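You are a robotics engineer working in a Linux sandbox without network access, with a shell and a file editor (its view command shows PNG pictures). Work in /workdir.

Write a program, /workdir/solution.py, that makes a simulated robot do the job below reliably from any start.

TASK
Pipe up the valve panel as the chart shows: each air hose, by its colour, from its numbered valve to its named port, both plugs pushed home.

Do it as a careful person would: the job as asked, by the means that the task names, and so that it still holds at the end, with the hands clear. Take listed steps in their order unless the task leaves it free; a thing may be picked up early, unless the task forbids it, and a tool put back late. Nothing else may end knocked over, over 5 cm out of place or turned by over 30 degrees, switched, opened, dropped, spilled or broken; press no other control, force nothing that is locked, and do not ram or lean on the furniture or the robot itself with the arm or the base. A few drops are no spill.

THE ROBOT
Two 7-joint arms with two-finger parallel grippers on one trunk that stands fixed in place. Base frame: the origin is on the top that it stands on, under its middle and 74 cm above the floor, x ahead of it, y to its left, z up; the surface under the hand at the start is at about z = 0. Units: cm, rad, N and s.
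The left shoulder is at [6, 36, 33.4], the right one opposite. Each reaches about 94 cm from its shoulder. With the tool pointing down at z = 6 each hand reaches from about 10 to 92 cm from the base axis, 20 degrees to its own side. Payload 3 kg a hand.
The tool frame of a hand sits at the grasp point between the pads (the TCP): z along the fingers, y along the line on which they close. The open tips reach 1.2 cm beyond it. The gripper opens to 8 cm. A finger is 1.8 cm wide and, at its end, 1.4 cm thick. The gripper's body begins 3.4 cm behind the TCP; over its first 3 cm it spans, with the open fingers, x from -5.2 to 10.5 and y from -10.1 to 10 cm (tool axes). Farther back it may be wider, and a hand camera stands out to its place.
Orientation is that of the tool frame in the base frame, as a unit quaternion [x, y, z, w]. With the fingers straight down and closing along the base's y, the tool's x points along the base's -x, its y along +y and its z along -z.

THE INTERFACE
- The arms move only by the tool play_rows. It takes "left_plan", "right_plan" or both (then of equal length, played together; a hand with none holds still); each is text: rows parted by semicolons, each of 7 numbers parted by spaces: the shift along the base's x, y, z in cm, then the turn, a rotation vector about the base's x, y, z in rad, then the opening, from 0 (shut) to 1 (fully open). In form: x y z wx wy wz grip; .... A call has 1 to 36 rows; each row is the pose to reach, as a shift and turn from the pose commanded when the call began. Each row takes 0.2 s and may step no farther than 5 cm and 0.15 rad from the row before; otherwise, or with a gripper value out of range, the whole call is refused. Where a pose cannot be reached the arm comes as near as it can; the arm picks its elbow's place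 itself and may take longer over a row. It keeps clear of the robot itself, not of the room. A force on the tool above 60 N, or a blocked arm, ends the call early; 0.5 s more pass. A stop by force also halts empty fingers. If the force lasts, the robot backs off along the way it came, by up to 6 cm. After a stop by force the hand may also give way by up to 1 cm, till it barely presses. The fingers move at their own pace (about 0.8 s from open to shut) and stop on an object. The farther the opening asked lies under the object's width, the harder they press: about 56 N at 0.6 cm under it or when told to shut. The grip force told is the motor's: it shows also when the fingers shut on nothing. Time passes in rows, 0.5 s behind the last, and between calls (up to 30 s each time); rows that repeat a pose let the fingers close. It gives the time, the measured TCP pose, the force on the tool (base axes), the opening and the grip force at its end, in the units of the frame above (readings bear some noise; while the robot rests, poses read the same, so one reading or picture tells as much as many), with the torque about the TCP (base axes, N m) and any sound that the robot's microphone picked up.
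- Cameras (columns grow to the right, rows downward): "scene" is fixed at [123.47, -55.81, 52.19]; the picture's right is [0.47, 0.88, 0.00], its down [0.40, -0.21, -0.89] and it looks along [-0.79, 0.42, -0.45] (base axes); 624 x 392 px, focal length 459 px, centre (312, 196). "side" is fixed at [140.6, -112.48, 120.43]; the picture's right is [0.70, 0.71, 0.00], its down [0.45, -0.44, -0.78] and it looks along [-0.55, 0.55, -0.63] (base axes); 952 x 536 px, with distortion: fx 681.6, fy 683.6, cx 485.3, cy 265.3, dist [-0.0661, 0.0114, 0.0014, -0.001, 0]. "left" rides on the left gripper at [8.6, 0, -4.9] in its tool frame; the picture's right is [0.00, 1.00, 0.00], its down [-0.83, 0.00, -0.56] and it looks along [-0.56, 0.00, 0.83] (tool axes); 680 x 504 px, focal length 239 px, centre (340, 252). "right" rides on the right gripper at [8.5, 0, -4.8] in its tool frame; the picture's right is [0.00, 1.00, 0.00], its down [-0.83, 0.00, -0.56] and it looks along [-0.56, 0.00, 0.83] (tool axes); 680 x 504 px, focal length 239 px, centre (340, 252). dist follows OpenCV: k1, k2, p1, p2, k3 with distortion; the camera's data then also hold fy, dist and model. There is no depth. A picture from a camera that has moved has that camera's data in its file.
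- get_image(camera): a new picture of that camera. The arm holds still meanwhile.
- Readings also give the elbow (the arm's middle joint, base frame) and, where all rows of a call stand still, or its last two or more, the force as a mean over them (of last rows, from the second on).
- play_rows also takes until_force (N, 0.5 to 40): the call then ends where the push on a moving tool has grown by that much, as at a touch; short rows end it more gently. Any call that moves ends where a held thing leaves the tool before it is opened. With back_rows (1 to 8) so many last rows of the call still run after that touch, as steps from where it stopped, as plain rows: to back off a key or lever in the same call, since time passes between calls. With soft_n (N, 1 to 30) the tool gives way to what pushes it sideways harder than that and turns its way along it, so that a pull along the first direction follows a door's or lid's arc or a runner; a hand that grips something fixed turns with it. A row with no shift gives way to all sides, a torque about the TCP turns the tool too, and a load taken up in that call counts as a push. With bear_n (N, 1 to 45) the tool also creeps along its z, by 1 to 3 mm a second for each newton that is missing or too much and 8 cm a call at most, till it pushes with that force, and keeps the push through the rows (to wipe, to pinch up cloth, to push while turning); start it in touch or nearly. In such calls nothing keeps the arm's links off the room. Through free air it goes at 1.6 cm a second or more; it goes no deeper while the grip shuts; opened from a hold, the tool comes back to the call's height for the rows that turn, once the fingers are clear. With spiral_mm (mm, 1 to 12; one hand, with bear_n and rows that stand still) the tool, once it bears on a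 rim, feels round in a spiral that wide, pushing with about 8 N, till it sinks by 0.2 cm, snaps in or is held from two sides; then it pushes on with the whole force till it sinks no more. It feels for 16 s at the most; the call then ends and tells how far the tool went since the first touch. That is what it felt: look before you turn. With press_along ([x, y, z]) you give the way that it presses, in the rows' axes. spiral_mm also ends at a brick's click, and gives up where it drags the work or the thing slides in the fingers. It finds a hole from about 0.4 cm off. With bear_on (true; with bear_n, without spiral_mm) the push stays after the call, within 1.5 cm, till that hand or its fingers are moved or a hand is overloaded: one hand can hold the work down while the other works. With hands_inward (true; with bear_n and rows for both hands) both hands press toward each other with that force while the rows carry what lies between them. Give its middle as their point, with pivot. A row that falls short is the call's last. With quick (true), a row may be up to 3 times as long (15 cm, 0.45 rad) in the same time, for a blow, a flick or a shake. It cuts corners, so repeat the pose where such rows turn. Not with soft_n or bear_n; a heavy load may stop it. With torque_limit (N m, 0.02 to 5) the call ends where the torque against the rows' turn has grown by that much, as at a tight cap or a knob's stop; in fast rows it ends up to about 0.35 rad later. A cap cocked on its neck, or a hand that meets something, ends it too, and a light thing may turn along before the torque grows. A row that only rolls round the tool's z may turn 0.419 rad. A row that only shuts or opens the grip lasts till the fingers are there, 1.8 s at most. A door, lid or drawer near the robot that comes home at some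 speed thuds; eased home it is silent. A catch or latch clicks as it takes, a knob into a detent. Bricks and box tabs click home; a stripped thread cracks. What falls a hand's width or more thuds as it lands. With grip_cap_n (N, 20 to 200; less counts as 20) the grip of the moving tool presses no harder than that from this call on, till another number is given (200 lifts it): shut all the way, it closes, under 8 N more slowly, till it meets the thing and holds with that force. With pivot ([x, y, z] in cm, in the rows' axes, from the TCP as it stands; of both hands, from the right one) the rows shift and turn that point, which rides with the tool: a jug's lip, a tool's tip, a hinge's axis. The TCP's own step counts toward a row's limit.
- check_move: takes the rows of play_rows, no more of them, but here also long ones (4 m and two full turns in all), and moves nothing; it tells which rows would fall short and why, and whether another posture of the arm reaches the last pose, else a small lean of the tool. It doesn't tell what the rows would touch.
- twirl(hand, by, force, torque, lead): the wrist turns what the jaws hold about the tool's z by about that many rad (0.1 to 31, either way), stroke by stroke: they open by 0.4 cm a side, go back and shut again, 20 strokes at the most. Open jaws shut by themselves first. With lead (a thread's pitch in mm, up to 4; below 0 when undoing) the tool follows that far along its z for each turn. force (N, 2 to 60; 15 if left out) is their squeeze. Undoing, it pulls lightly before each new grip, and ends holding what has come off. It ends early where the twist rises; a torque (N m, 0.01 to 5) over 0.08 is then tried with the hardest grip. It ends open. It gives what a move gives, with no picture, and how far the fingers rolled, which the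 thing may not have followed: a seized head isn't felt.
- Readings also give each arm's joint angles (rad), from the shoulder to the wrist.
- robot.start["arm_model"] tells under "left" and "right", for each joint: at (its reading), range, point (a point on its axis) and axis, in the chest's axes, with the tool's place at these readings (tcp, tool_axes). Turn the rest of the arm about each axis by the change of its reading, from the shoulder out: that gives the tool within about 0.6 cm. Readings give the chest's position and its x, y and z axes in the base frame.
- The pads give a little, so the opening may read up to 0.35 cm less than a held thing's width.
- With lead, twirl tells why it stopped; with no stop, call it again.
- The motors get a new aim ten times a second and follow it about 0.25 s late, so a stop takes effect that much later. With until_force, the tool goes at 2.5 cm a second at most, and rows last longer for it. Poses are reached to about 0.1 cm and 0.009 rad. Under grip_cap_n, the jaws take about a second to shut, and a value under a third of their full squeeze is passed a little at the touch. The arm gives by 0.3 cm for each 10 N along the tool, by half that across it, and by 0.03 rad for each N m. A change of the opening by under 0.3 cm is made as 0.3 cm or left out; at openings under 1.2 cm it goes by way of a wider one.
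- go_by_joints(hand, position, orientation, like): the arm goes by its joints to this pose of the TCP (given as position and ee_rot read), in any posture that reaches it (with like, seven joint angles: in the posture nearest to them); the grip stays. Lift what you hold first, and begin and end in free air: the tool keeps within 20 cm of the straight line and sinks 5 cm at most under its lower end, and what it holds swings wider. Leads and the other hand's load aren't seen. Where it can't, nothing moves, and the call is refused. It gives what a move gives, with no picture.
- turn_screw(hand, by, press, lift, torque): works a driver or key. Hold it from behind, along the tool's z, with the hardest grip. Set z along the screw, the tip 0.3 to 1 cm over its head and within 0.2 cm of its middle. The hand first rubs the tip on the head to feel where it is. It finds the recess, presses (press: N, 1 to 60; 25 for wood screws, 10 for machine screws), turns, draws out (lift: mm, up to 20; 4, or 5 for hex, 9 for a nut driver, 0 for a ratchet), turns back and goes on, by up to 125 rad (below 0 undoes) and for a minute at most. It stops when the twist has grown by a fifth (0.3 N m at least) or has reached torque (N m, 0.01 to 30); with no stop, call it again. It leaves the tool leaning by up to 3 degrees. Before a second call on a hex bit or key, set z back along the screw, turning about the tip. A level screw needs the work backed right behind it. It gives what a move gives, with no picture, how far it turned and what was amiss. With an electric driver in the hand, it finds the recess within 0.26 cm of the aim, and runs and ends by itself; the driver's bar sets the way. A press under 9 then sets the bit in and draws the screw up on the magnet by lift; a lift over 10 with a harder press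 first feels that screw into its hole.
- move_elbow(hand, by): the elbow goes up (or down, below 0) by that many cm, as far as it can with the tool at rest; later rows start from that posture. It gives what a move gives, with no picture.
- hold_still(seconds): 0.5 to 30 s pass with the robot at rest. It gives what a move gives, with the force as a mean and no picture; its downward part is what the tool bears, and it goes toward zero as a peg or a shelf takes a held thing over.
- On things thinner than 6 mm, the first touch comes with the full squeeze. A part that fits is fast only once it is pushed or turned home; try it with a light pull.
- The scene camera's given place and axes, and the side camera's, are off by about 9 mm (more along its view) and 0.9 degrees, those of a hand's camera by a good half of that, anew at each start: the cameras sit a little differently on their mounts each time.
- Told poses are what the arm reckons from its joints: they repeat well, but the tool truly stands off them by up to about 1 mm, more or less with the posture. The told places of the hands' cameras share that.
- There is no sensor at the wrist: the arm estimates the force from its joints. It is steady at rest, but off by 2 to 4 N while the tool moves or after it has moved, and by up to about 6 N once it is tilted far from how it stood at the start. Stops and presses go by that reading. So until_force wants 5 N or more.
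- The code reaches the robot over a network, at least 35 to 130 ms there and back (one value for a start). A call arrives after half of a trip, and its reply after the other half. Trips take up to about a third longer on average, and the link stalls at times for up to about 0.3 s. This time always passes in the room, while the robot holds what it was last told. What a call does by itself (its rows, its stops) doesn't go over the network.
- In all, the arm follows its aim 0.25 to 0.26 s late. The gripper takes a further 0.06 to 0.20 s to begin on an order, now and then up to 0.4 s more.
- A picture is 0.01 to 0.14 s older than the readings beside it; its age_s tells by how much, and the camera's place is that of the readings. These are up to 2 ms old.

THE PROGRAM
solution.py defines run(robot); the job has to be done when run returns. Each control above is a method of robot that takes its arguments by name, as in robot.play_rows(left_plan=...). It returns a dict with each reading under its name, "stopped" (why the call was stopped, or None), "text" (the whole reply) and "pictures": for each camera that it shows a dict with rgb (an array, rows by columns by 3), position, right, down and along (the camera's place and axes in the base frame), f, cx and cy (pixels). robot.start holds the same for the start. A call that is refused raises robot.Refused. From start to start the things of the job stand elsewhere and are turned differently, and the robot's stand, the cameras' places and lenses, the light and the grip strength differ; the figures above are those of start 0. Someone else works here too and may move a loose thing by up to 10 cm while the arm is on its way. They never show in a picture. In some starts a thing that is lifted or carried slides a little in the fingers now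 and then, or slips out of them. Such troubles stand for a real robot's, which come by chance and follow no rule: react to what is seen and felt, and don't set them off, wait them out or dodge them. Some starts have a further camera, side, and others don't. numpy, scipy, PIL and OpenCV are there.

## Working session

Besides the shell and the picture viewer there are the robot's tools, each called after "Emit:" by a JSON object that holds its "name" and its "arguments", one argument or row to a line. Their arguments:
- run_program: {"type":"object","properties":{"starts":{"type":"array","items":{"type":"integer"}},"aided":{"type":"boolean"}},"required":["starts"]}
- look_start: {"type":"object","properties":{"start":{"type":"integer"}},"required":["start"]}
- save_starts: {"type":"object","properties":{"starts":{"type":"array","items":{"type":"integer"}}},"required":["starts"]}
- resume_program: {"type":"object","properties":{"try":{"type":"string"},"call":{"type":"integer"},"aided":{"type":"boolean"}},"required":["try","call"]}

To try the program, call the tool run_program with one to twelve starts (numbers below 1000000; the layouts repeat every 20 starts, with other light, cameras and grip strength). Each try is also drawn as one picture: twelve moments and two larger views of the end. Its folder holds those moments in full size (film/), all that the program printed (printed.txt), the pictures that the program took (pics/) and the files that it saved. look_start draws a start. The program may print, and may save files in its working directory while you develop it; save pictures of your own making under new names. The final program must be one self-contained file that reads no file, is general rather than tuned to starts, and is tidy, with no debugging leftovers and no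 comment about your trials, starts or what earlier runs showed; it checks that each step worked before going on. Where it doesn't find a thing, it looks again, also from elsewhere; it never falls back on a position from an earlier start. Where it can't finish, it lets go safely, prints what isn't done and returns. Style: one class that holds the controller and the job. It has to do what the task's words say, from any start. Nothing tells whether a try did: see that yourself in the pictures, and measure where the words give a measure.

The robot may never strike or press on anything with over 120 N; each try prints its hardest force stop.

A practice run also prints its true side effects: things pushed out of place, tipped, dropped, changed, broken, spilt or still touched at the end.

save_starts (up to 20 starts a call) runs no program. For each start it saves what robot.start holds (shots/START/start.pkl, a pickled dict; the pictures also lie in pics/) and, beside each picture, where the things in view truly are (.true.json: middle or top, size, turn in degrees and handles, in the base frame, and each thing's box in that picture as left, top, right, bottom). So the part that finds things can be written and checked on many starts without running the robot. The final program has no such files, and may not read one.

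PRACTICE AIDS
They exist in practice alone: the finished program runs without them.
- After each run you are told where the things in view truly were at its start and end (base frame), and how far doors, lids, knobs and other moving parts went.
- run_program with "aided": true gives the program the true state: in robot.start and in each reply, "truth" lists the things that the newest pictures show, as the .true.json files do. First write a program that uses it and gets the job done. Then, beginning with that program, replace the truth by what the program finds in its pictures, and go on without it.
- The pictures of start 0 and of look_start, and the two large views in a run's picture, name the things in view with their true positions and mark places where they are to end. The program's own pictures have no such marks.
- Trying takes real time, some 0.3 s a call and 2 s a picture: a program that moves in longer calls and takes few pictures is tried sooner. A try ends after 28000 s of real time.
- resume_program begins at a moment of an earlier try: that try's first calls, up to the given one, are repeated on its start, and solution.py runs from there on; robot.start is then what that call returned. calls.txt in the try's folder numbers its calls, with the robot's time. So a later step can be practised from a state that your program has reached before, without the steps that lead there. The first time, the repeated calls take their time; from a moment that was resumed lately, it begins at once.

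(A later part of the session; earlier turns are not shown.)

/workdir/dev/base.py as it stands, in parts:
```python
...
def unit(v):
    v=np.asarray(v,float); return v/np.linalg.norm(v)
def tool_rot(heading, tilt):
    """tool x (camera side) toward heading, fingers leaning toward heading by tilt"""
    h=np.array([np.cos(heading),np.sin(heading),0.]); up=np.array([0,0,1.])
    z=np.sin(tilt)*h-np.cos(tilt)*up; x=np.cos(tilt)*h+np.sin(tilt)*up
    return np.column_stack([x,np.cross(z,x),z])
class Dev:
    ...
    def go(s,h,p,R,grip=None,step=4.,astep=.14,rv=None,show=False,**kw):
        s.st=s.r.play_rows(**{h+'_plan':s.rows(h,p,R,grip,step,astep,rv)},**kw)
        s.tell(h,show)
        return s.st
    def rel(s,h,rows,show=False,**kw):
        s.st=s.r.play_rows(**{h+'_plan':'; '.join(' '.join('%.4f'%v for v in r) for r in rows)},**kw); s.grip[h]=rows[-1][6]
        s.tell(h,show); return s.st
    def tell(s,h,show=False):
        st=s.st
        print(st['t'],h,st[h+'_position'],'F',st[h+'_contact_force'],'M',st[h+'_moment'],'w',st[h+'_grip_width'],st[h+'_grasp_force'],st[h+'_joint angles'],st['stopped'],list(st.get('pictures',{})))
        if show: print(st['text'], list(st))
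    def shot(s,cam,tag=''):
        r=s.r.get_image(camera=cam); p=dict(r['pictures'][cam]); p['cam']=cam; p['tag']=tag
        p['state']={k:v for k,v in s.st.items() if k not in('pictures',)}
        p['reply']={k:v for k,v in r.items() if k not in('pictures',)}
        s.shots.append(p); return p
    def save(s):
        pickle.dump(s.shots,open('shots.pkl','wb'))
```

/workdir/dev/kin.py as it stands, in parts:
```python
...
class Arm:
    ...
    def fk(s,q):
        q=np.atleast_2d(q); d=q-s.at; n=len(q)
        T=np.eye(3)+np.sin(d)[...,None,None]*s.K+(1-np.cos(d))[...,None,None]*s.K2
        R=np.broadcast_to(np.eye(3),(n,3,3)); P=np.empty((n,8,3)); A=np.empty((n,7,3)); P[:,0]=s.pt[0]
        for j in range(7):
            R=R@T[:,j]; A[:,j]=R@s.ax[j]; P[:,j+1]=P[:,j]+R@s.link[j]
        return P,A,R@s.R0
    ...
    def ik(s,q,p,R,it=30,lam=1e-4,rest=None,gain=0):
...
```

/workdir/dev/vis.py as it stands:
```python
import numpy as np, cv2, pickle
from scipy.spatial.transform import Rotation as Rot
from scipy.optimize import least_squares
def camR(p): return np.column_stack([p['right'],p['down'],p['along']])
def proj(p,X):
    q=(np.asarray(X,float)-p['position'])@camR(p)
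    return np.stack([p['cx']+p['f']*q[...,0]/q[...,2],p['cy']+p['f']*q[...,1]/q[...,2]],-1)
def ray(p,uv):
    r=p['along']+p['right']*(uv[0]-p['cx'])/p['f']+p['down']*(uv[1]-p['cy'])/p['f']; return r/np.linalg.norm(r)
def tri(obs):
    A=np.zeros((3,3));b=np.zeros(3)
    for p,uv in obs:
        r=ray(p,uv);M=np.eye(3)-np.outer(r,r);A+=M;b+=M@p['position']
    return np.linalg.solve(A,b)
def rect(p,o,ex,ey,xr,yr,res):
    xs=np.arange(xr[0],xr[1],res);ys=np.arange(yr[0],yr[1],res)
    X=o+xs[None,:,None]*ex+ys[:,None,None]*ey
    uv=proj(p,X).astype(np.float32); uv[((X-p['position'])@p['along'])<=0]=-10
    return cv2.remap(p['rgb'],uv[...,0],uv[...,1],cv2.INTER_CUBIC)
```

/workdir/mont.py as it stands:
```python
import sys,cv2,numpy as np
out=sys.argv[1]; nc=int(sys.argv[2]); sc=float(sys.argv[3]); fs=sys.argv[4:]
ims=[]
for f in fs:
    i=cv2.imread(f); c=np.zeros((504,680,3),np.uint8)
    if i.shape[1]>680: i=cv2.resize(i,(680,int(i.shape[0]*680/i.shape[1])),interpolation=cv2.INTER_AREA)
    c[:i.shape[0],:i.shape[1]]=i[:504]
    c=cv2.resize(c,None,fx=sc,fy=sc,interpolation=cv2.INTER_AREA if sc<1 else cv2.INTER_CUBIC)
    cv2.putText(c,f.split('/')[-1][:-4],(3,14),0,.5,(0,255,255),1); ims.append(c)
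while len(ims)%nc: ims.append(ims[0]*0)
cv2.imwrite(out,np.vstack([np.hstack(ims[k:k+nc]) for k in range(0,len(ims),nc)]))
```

View /workdir/tmp/a.png

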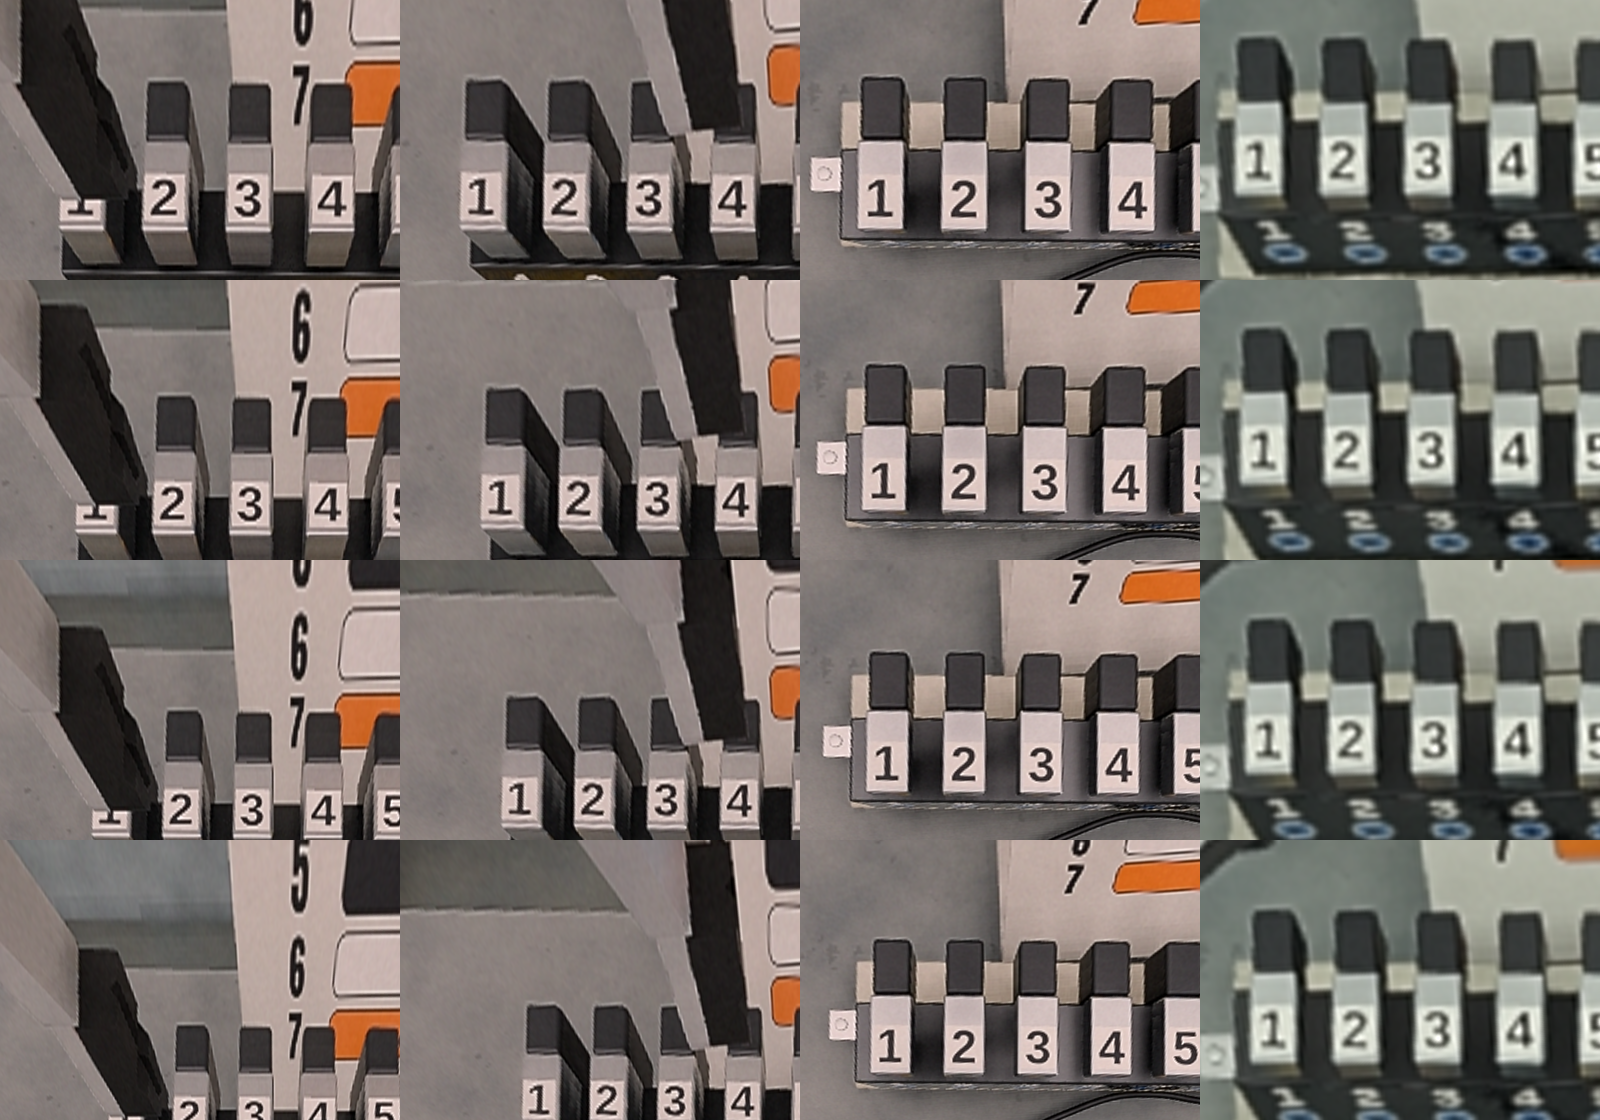

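Emit:
{"name": "run_program", "arguments": {
  "starts": [3],
  "aided": true
}}

```text
start 3: the program ran to its end; ended at 22 s after 22 calls; force stops 0; side effects: none; picture: runs/003_start3/film.png
truly, at the start (base frame, cm): blue air hose middle [29.0, -16.6, -0.2]; blue hose plug middle [25.8, 13.8, 0.1], turned -152.0 degrees; blue hose plug middle [37.7, -46.7, 0.1], turned -14.0 degrees; red air hose middle [18.9, 10.0, -0.3]; red hose plug middle [23.9, 40.9, 0.1], turned -171.0 degrees; red hose plug middle [17.1, -20.9, 0.1], turned 171.0 degrees; yellow air hose middle [36.0, 7.3, -0.2]; yellow hose plug middle [41.4, 38.6, 0.1], turned 31.0 degrees; yellow hose plug middle [28.6, -23.4, 0.1], turned -112.0 degrees; green air hose middle [28.4, 4.3, -0.3]; green hose plug middle [32.6, 34.4, 0.1], turned -47.0 degrees; green hose plug middle [23.3, -26.5, 0.1], turned -175.0 degrees; black air hose middle [38.2, -4.4, -0.2]; black hose plug middle [35.1, 23.8, 0.1], turned -49.0 degrees; black hose plug middle [37.2, -33.7, 0.1], turned -138.0 degrees; white air hose middle [22.4, -6.2, -0.3]
truly, at the end (base frame, cm): blue air hose middle [29.0, -16.6, -0.2]; blue hose plug middle [25.8, 13.8, 0.1], turned -152.0 degrees; blue hose plug middle [37.7, -46.7, 0.1], turned -14.0 degrees; red air hose middle [18.9, 10.0, -0.3]; red hose plug middle [23.9, 40.9, 0.1], turned -171.0 degrees; red hose plug middle [17.1, -20.9, 0.1], turned 171.0 degrees; yellow air hose middle [36.0, 7.3, -0.2]; yellow hose plug middle [41.4, 38.6, 0.1], turned 31.0 degrees; yellow hose plug middle [28.6, -23.4, 0.1], turned -112.0 degrees; green air hose middle [28.4, 4.3, -0.3]; green hose plug middle [32.6, 34.4, 0.1], turned -47.0 degrees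; green hose plug middle [23.3, -26.5, 0.1], turned -175.0 degrees; black air hose middle [38.2, -4.4, -0.2]; black hose plug middle [35.1, 23.8, 0.1], turned -49.0 degrees; black hose plug middle [37.2, -33.7, 0.1], turned -138.0 degrees; white air hose middle [22.4, -6.2, -0.3]
n', 'left_ee_rot', 'left_contact_force', 'left_mean force', 'left_moment', 'left_grip_width', 'left_grasp_force', 'left_joint angles', 'left_elbow', 'right_position', 'right_ee_rot', 'right_contact_force', 'right_mean force', 'right_moment', 'right_grip_width', 'right_grasp_force', 'right_joint angles', 'right_elbow', "right joints allow a turn about the tool's z of", 'chest position', 'chest axes', 'truth', 'pictures']
[{'name': 'blue hose plug', 'centre': [25.8, 13.8, 0.1], 'size': [1.4, 1.6, 4.4], 'yaw': -152.0, 'tilt': 90, 'foot_top_z': [-0.6, 0.8]}, {'name': 'blue hose plug', 'centre': [37.7, -46.7, 0.1], 'size': [1.4, 1.6, 4.4], 'yaw': -14.0, 'tilt': 90, 'foot_top_z': [-0.6, 0.8]}]
12.3 right [25.63, 13.09, 6.04] F [1.2, 1.0, 0.5] M [-0.13, 0.08, 0.01] w 0.0 25.7 [0.469, 0.738, 0.846, 2.445, 0.744, -0.571, 2.07] None []
[{'name': 'blue hose plug', 'centre': [25.8, 13.8, 0.1], 'size': [1.4, 1.6, 4.4], 'yaw': -152.0, 'tilt': 90, 'foot_top_z': [-0.6, 0.8]}, {'name': 'blue hose plug', 'centre': [37.7, -46.7, 0.1], 'size': [1.4, 1.6, 4.4], 'yaw': -14.0, 'tilt': 90, 'foot_top_z': [-0.6, 0.8]}]
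13.3 right [26.08, 13.52, 6.17] F [0.4, 0.7, -0.9] M [-0.1, 0.05, 0.04] w 0.0 25.6 [0.51, 0.728, 0.826, 2.41, 0.819, -0.562, 2.08] None []
[{'name': 'blue hose plug', 'centre': [25.8, 13.8, 0.1], 'size': [1.4, 1.6, 4.4], 'yaw': -152.0, 'tilt': 90, 'foot_top_z': [-0.6, 0.8]}, {'name': 'blue hose plug', 'centre': [37.7, -46.7, 0.1], 'size': [1.4, 1.6, 4.4], 'yaw': -14.0, 'tilt': 90, 'foot_top_z': [-0.6, 0.8]}]
14.3 right [27.5, 14.78, 6.1] F [-0.5, 0.9, -0.2] M [-0.09, -0.2, -0.1] w 0.0 25.7 [0.618, 0.728, 0.754, 2.309, 0.983, -0.565, 2.079] None []
[{'name': 'blue hose plug', 'centre': [25.8, 13.8, 0.1], 'size': [1.4, 1.6, 4.4], 'yaw': -152.0, 'tilt': 90, 'foot_top_z': [-0.6, 0.8]}, {'name': 'blue hose plug', 'centre': [37.7, -46.7, 0.1], 'size': [1.4, 1.6, 4.4], 'yaw': -14.0, 'tilt': 90, 'foot_top_z': [-0.6, 0.8]}]
16.5 left [42.0, 41.98, 4.94] F [-2.1, 1.5, 1.7] M [-0.06, -0.36, 0.25] w 7.99 0.0 [0.492, 0.349, -0.733, 2.608, 1.152, 0.806, -2.845] None []
21.9 right [36.77, 21.23, 4.71] F [-0.4, 0.0, 0.4] M [-0.05, -0.08, -0.01] w 0.0 25.5 [1.494, 1.063, -0.363, 1.264, 2.848, -0.572, 1.265] None []
[{'name': 'blue hose plug', 'centre': [25.8, 13.8, 0.1], 'size': [1.4, 1.6, 4.4], 'yaw': -152.0, 'tilt': 90, 'foot_top_z': [-0.6, 0.8]}, {'name': 'blue hose plug', 'centre': [37.7, -46.7, 0.1], 'size': [1.4, 1.6, 4.4], 'yaw': -14.0, 'tilt': 90, 'foot_top_z': [-0.6, 0.8]}]
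```

```bash
cd /workdir; grep -E "^[0-9]" runs/003_start3/printed.txt | cut -c1-300; grep -E "^right|^left_mean" runs/003_start3/printed.txt | cut -c1-200; P=runs/003_start3/pics; ls $P/*.png | xargs -n1 basename | tr '\n' ' '; python3 mont.py tmp/a.png 2 1 $(ls $P/*right.png | sed -n 3,5p) $(ls $P/*left.png | sed -n 3p)
```

```text
3.1 left [41.92, 45.01, 24.99] F [-0.3, 0.6, -0.2] M [-0.08, -0.07, 0.06] w 7.99 0.1 [0.325, -0.41, -0.757, 2.634, 0.22, 1.014, -2.068] None []
5.8 right [39.99, -5.06, 25.03] F [0.4, 0.6, 0.4] M [-0.05, 0.11, 0.04] w 7.99 0.1 [0.335, -0.194, 0.363, 2.527, 0.368, 0.74, 1.763] None []
8.0 right [25.65, 13.14, 9.02] F [0.0, 1.4, 0.7] M [-0.13, 0.03, -0.19] w 3.16 0.0 [0.349, 0.728, 1.009, 2.436, 0.932, -0.571, 1.873] None []
9.1 right [25.66, 13.22, 5.08] F [-0.8, 0.4, 0.9] M [-0.1, -0.05, 0.01] w 3.16 0.1 [0.469, 0.77, 0.834, 2.433, 0.717, -0.574, 2.066] None []
10.2 right [25.82, 13.27, 4.22] F [0.5, -0.6, 1.2] M [-0.06, 0.14, 0.0] w 3.16 0.1 [0.471, 0.799, 0.822, 2.421, 0.695, -0.585, 2.059] None []
11.4 right [25.83, 13.27, 4.22] F [0.5, -0.5, 0.3] M [-0.08, 0.16, -0.05] w 0.0 25.7 [0.464, 0.799, 0.826, 2.421, 0.693, -0.576, 2.061] None []
12.3 right [25.63, 13.09, 6.04] F [1.2, 1.0, 0.5] M [-0.13, 0.08, 0.01] w 0.0 25.7 [0.469, 0.738, 0.846, 2.445, 0.744, -0.571, 2.07] None []
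13.3 right [26.08, 13.52, 6.17] F [0.4, 0.7, -0.9] M [-0.1, 0.05, 0.04] w 0.0 25.6 [0.51, 0.728, 0.826, 2.41, 0.819, -0.562, 2.08] None []
14.3 right [27.5, 14.78, 6.1] F [-0.5, 0.9, -0.2] M [-0.09, -0.2, -0.1] w 0.0 25.7 [0.618, 0.728, 0.754, 2.309, 0.983, -0.565, 2.079] None []
16.5 left [42.0, 41.98, 4.94] F [-2.1, 1.5, 1.7] M [-0.06, -0.36, 0.25] w 7.99 0.0 [0.492, 0.349, -0.733, 2.608, 1.152, 0.806, -2.845] None []
21.9 right [36.77, 21.23, 4.71] F [-0.4, 0.0, 0.4] M [-0.05, -0.08, -0.01] w 0.0 25.5 [1.494, 1.063, -0.363, 1.264, 2.848, -0.572, 1.265] None []
left_mean force: [-0.42, 0.86, 0.16]
right_position: [25.83, 13.27, 4.22]
right_ee_rot: [0.759, 0.592, 0.211, -0.171]
right_contact_force: [0.5, -0.5, 0.3]
right_mean force: [0.44, -0.47, 0.5]
right_moment: [-0.08, 0.16, -0.05]
right_grip_width: 0.0
right_grasp_force: 25.7
right_joint angles: [0.464, 0.799, 0.826, 2.421, 0.693, -0.576, 2.061]
right_elbow: [26.99, -18.71, 51.41]
right joints allow a turn about the tool's z of: [0.0, -6.283]
000_left.png 000_right.png 000_scene.png 000_side.png 005_right.png 007_right.png 009_right.png 012_right.png 014_right.png 016_right.png 018_right.png 021_left.png 024_right.png 025_left.png 026_side.png 
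```

View /workdir/tmp/a.png

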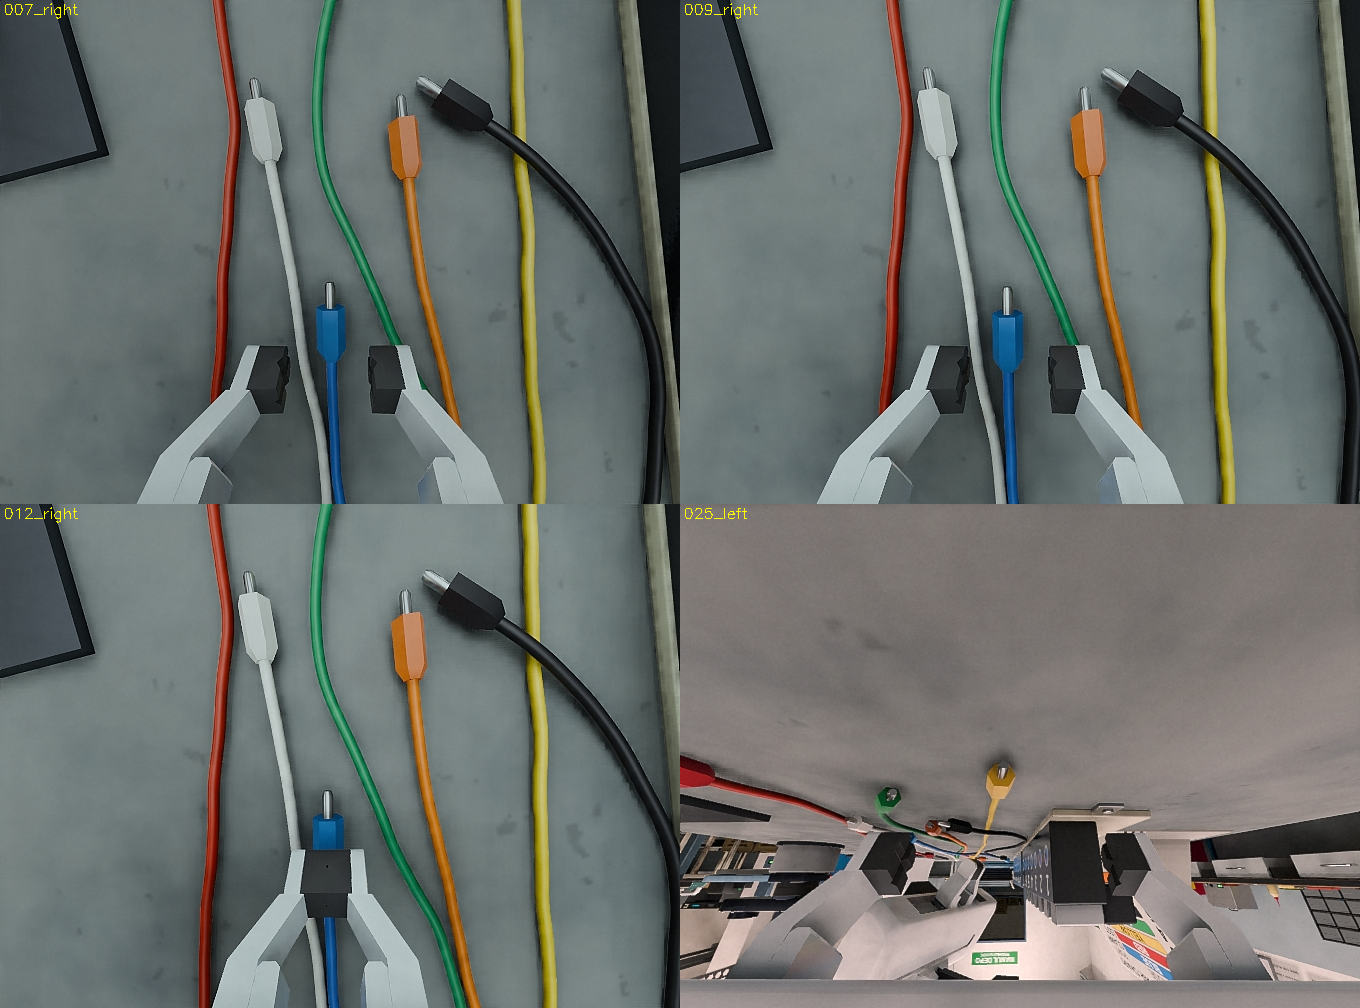

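```bash
cd /workdir; cat > tmp/t.py <<'EOF'
import sys; sys.path.insert(0,'dev')
from vis import *
S=pickle.load(open('runs/002_start3/shots.pkl','rb'))
def grid(im,xr,yr,res,step=2):
    im=im.copy()
    for x in range(xr[0],xr[1],step):
        cv2.line(im,(int((x-xr[0])/res),0),(int((x-xr[0])/res),9999),(255,0,0),1); cv2.putText(im,str(x),(int((x-xr[0])/res)+2,12),0,.4,(255,255,0))
    for y in range(yr[0],yr[1],step):
        cv2.line(im,(0,int((y-yr[0])/res)),(9999,int((y-yr[0])/res)),(255,0,0),1); cv2.putText(im,str(y),(2,int((y-yr[0])/res)-2),0,.4,(255,255,0))
    return im
ims=[]
p=S[7]; R=Rot.from_quat(p['state']['left_ee_rot']).as_matrix(); t=np.array(p['state']['left_position'])
p['rgb']=(255*(p['rgb']/255)**.6).astype(np.uint8)
for y in (-1.8,-10):
    ims.append(grid(rect(p,t+R[:,1]*y,R[:,0],R[:,2],(-8,12),(-20,2),.035),(-8,12),(-20,2),.035))
p=S[8]; R=Rot.from_quat(p['state']['left_ee_rot']).as_matrix(); t=np.array(p['state']['left_position'])
ims.append(grid(rect(p,t-R[:,0]*4,R[:,1],R[:,2],(-12,12),(-20,2),.035),(-12,12),(-20,2),.035))
top=np.hstack(ims)
ims=[]
X,Y,Z=np.eye(3)
for i,c,ex in ((0,'side',X),(11,'scene',X),(1,'side',X),(7,'side',X),(6,'scene',Y),(13,'side',X)):
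    p=pickle.load(open(f'shots/{i}/start.pkl','rb'))['pictures'][c]; print(i,p['position'])
    ims.append(grid(rect(p,np.zeros(3),ex,-Z,(-20,20),(-80,5),.135),(-20,20),(-80,5),.135,10))
b=np.hstack(ims); b=np.pad(b,((0,0),(0,top.shape[1]-b.shape[1]),(0,0)))
cv2.imwrite('tmp/a.png',np.vstack([top,b])[...,::-1])
EOF
python3 tmp/t.py
```

```text
0 [ 140.6  -112.48  120.43]
11 [ 38.54 -32.51 109.82]
1 [ 35.98 -91.96 114.33]
7 [40.58 91.77 98.49]
6 [128.12 -53.59  41.13]
13 [29.93 95.97 87.7 ]
```

View /workdir/tmp/a.png

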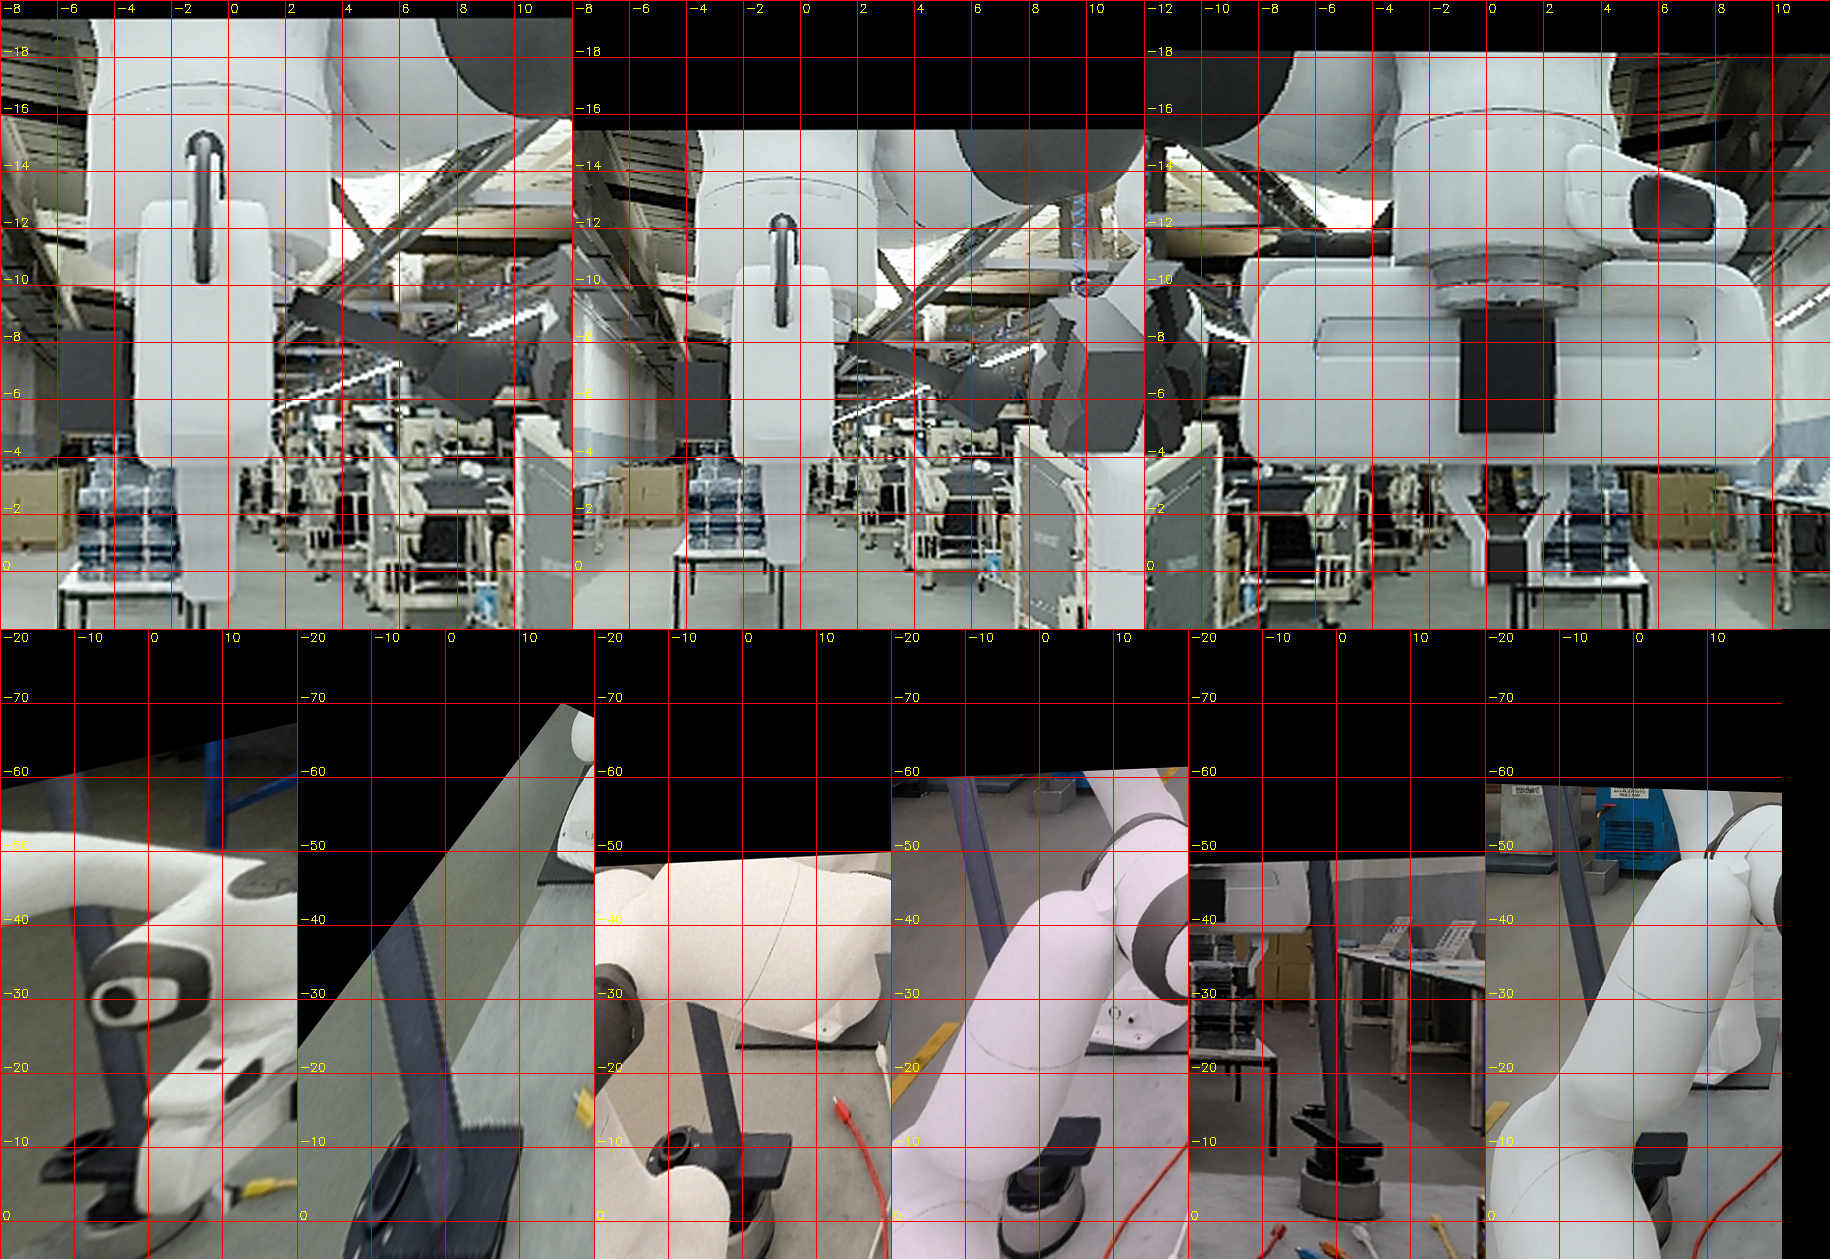

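```bash
cd /workdir; cat > dev/e3.py <<'EOF'
def pick_posture(a,p,R,near,n=100):
    rng=np.random.default_rng(0)
    seeds=rng.uniform(a.lo,a.hi,(n,7)); seeds[:,0]*=.5; seeds[:,2]*=.4
    q,e=a.ik(seeds,p,R,50); q=q[e<.05]
    m=np.minimum(q-a.lo,a.hi-q).min(1); P,_,_=a.fk(q)
    c=np.linalg.norm(q-near,axis=1)*.3+10*np.maximum(0,.4-m)+np.abs(q[:,2])
    b=q[np.argmin(c)]; print('posture',b.round(3),len(q)); return b
def gbj(d,a,h,q):
    P,_,R=a.fk(q)
    d.st=d.r.go_by_joints(hand=h,position=P[0,7].tolist(),orientation=Rot.from_matrix(R[0]).as_quat().tolist(),like=q.tolist()); d.tell(h)
def run(robot):
    d=Dev(robot); up=np.array([0,0,1.])
    arms={h:Arm(robot.start['arm_model'][h],np.array(robot.start['chest position'])) for h in('left','right')}
    v1=np.array([44.86,24.2,3.2]);u=unit([42.93-44.86,-.88-24.2,0]);n=np.cross([0,0,1],u); hd=np.arctan2(n[1],n[0])
    c=np.array([32.6,34.4,.1]); a=unit(c-[31.5,32.8,.1]); ha=np.arctan2(a[1],a[0]); T=.4
    def tr(p):
        print('   ',[(t['centre'],t['yaw'],t['tilt']) for t in p['reply']['truth'] if t['name']=='green hose plug'][:1])
    RB=lambda h: tool_rot(h+np.pi,-T)
    try:
        h='left'; A=arms[h]; s=v1+u*12.6
        g=c-a*.6+up*.85
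        gbj(d,A,h,pick_posture(A,g+up*8,RB(ha),A.at)); print(d.st['text'][:200]); d.shot(h)
        d.go(h,g+up*2,RB(ha),.4); d.shot(h)
        d.go(h,g,RB(ha),.4,step=1,until_force=8); tr(d.shot(h))
        d.rel(h,[[0,0,0,0,0,0,0]]); tr(d.shot(h))
        d.go(h,g+up*5,RB(ha)); tr(d.shot(h))
        d.go(h,s-n*10+up*3,RB(hd),step=2); tr(d.shot(h))
        d.go(h,s-n*5+up*.85,RB(hd),step=2); tr(d.shot(h))
        B=arms['right']
        gbj(d,B,'right',pick_posture(B,np.array([30,-12,16]),tool_rot(-np.pi/2-.5,-.4),B.at))
        d.go('right',[31,-7,8],tool_rot(-np.pi/2-.5,-.4))
        d.go(h,s-n*3.3+up*.85,RB(hd),step=1,until_force=8); tr(d.shot(h)); d.shot('right')
        d.go(h,s-n*1.2+up*.85,RB(hd),step=.1,until_force=8,show=False); tr(d.shot(h)); d.shot('right')
    finally: d.save()
EOF
cat dev/base.py dev/kin.py dev/e3.py > solution.py
```

```text
(no output)
```

Emit:
{"name": "run_program", "arguments": {
  "starts": [3],
  "aided": true
}}

```text
start 3: the program ran to its end; ended at 23 s after 22 calls; force stops 0; side effects: vp hose green a is still touched; picture: runs/004_start3/film.png
truly, at the start (base frame, cm): blue air hose middle [29.0, -16.6, -0.2]; blue hose plug middle [25.8, 13.8, 0.1], turned -152.0 degrees; blue hose plug middle [37.7, -46.7, 0.1], turned -14.0 degrees; red air hose middle [18.9, 10.0, -0.3]; red hose plug middle [23.9, 40.9, 0.1], turned -171.0 degrees; red hose plug middle [17.1, -20.9, 0.1], turned 171.0 degrees; yellow air hose middle [36.0, 7.3, -0.2]; yellow hose plug middle [41.4, 38.6, 0.1], turned 31.0 degrees; yellow hose plug middle [28.6, -23.4, 0.1], turned -112.0 degrees; green air hose middle [28.4, 4.3, -0.3]; green hose plug middle [32.6, 34.4, 0.1], turned -47.0 degrees; green hose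 plug middle [23.3, -26.5, 0.1], turned -175.0 degrees; black air hose middle [38.2, -4.4, -0.2]; black hose plug middle [35.1, 23.8, 0.1], turned -49.0 degrees; black hose plug middle [37.2, -33.7, 0.1], turned -138.0 degrees; white air hose middle [22.4, -6.2, -0.3]
truly, at the end (base frame, cm): blue air hose middle [28.9, -16.5, -0.2]; blue hose plug middle [23.8, 14.2, 0.1], turned -3.0 degrees; blue hose plug middle [37.7, -46.7, 0.1], turned -9.0 degrees; red air hose middle [18.9, 10.0, -0.3]; red hose plug middle [23.9, 40.9, 0.1], turned -171.0 degrees; red hose plug middle [17.1, -20.9, 0.1], turned 171.0 degrees; yellow air hose middle [36.0, 7.3, -0.2]; yellow hose plug middle [41.4, 38.6, 0.1], turned 47.0 degrees; yellow hose plug middle [28.6, -23.4, 0.1], turned -112.0 degrees; green air hose middle [28.2, 1.1, 0.4]; green hose plug middle [42.0, 11.8, 3.1], turned 59.0 degrees; green hose plug middle [22.5, -26.6, 0.1], turned 163.0 degrees; black air hose middle [38.2, -4.4, -0.2]; black hose plug middle [35.1, 23.8, 0.1], turned -48.0 degrees; black hose plug middle [37.2, -33.7, 0.1], turned -138.0 degrees; white air hose middle [22.2, -6.2, -0.3]
posture [ 0.655  0.198  0.073  2.918  1.749 -0.418 -0.06 ] 18
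3.1 left [32.18, 33.96, 9.01] F [1.9, 0.8, 0.3] M [-0.02, 0.12, 0.07] w 7.99 0.1 [0.611, 0.194, 0.112, 2.92, 1.747, -0.424, -0.065] None []
t: 3.1
left_position: [32.18, 33.96, 9.01]
left_ee_rot: [-0.456, 0.868, 0.092, 0.175]
left_contact_force: [1.9, 0.8, 0.3]
left_moment: [-0.02, 0.12, 0.07]
left_grip_width: 7.99
left_grasp_force: 0.1
l
4.4 left [32.37, 33.89, 2.88] F [1.4, 1.5, 1.1] M [-0.25, 0.06, 0.08] w 3.16 0.1 [0.557, 0.452, 0.101, 2.99, 1.049, -0.522, 0.635] None []
5.8 left [32.17, 33.88, 0.99] F [2.0, 1.4, 1.2] M [-0.04, 0.25, 0.17] w 3.16 0.1 [0.543, 0.543, 0.084, 2.981, 0.915, -0.572, 0.754] None []
    [([32.6, 34.4, 0.1], -47.0, 90)]
7.0 left [32.16, 33.88, 0.99] F [1.7, 0.9, 1.4] M [0.02, 0.13, 0.18] w 1.49 32.6 [0.532, 0.539, 0.087, 2.985, 0.901, -0.576, 0.761] None []
    [([32.6, 34.4, 0.1], 84.0, 90)]
8.2 left [32.3, 33.89, 5.93] F [1.0, 1.5, 1.8] M [-0.08, -0.09, 0.0] w 1.49 32.2 [0.74, 0.309, -0.012, 2.988, 1.332, -0.41, 0.396] None []
    [([32.7, 34.4, 5.0], 84.0, 91)]
11.1 left [33.97, 12.4, 6.17] F [-0.9, 4.0, 0.2] M [-0.44, -0.16, -0.27] w 1.49 32.7 [0.934, 0.339, 0.133, 2.836, 0.976, -0.45, 0.01] None []
    [([34.7, 12.3, 5.3], 32.0, 90)]
12.3 left [38.97, 12.07, 4.04] F [0.1, 0.8, 1.3] M [-0.03, -0.2, 0.07] w 1.49 32.6 [0.845, 0.45, 0.08, 2.719, 0.853, -0.443, -0.01] None []
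    [([39.7, 11.9, 3.2], 42.0, 90)]
posture [ 0.416 -0.084 -0.005  2.771 -2.061 -0.274  1.457] 65
16.2 right [29.94, -12.02, 16.04] F [0.6, 0.9, -0.7] M [0.02, -0.01, -0.09] w 7.99 0.0 [0.38, -0.082, 0.037, 2.763, -2.091, -0.278, 1.492] None []
18.1 right [31.09, -7.02, 7.97] F [0.9, 0.6, -0.7] M [0.01, 0.02, -0.05] w 7.99 0.0 [0.67, 0.237, 0.04, 2.93, -0.335, -0.422, -0.031] None []
19.3 left [40.55, 11.9, 4.06] F [-0.8, 2.2, -0.1] M [-0.18, -0.41, -0.08] w 1.49 33.1 [0.848, 0.459, 0.049, 2.681, 0.86, -0.414, -0.045] None []
    [([41.2, 11.8, 3.1], 44.0, 90)]
22.4 left [41.34, 11.84, 3.98] F [-1.5, 1.2, 0.9] M [0.0, -0.16, 0.11] w 1.49 32.5 [0.852, 0.464, 0.03, 2.662, 0.862, -0.394, -0.065] stopped in row 12 (left hand): the force on the tool changed by as much as was asked; the commanded pose now lies on the row's line, as far along as the tool got []
    [([42.0, 11.8, 3.1], 60.0, 90)]
```

```bash
cd /workdir; P=runs/004_start3/pics; python3 mont.py tmp/a.png 2 1 $(ls $P/*left.png | sed -n '2p;4p;5p;7p;8p') $(ls $P/*right.png | sed -n 3p); cat > crop.py <<'EOF'
import sys,cv2,numpy as np
out=sys.argv[1]; nc=int(sys.argv[2]); sc=float(sys.argv[3]); x,y,w,h=map(int,sys.argv[4].split(',')); fs=sys.argv[5:]
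ims=[]
for f in fs:
    c=cv2.resize(cv2.imread(f)[y:y+h,x:x+w],None,fx=sc,fy=sc,interpolation=cv2.INTER_CUBIC)
    cv2.putText(c,f.split('/')[-1][:-4],(3,14),0,.5,(0,255,255),1); ims.append(c)
while len(ims)%nc: ims.append(ims[0]*0)
cv2.imwrite(out,np.vstack([np.hstack(ims[k:k+nc]) for k in range(0,len(ims),nc)]))
EOF
python3 crop.py tmp/b.png 3 4 280,295,120,110 $(ls $P/*left.png | sed -n '5,10p')
```

```text
(no output)
```

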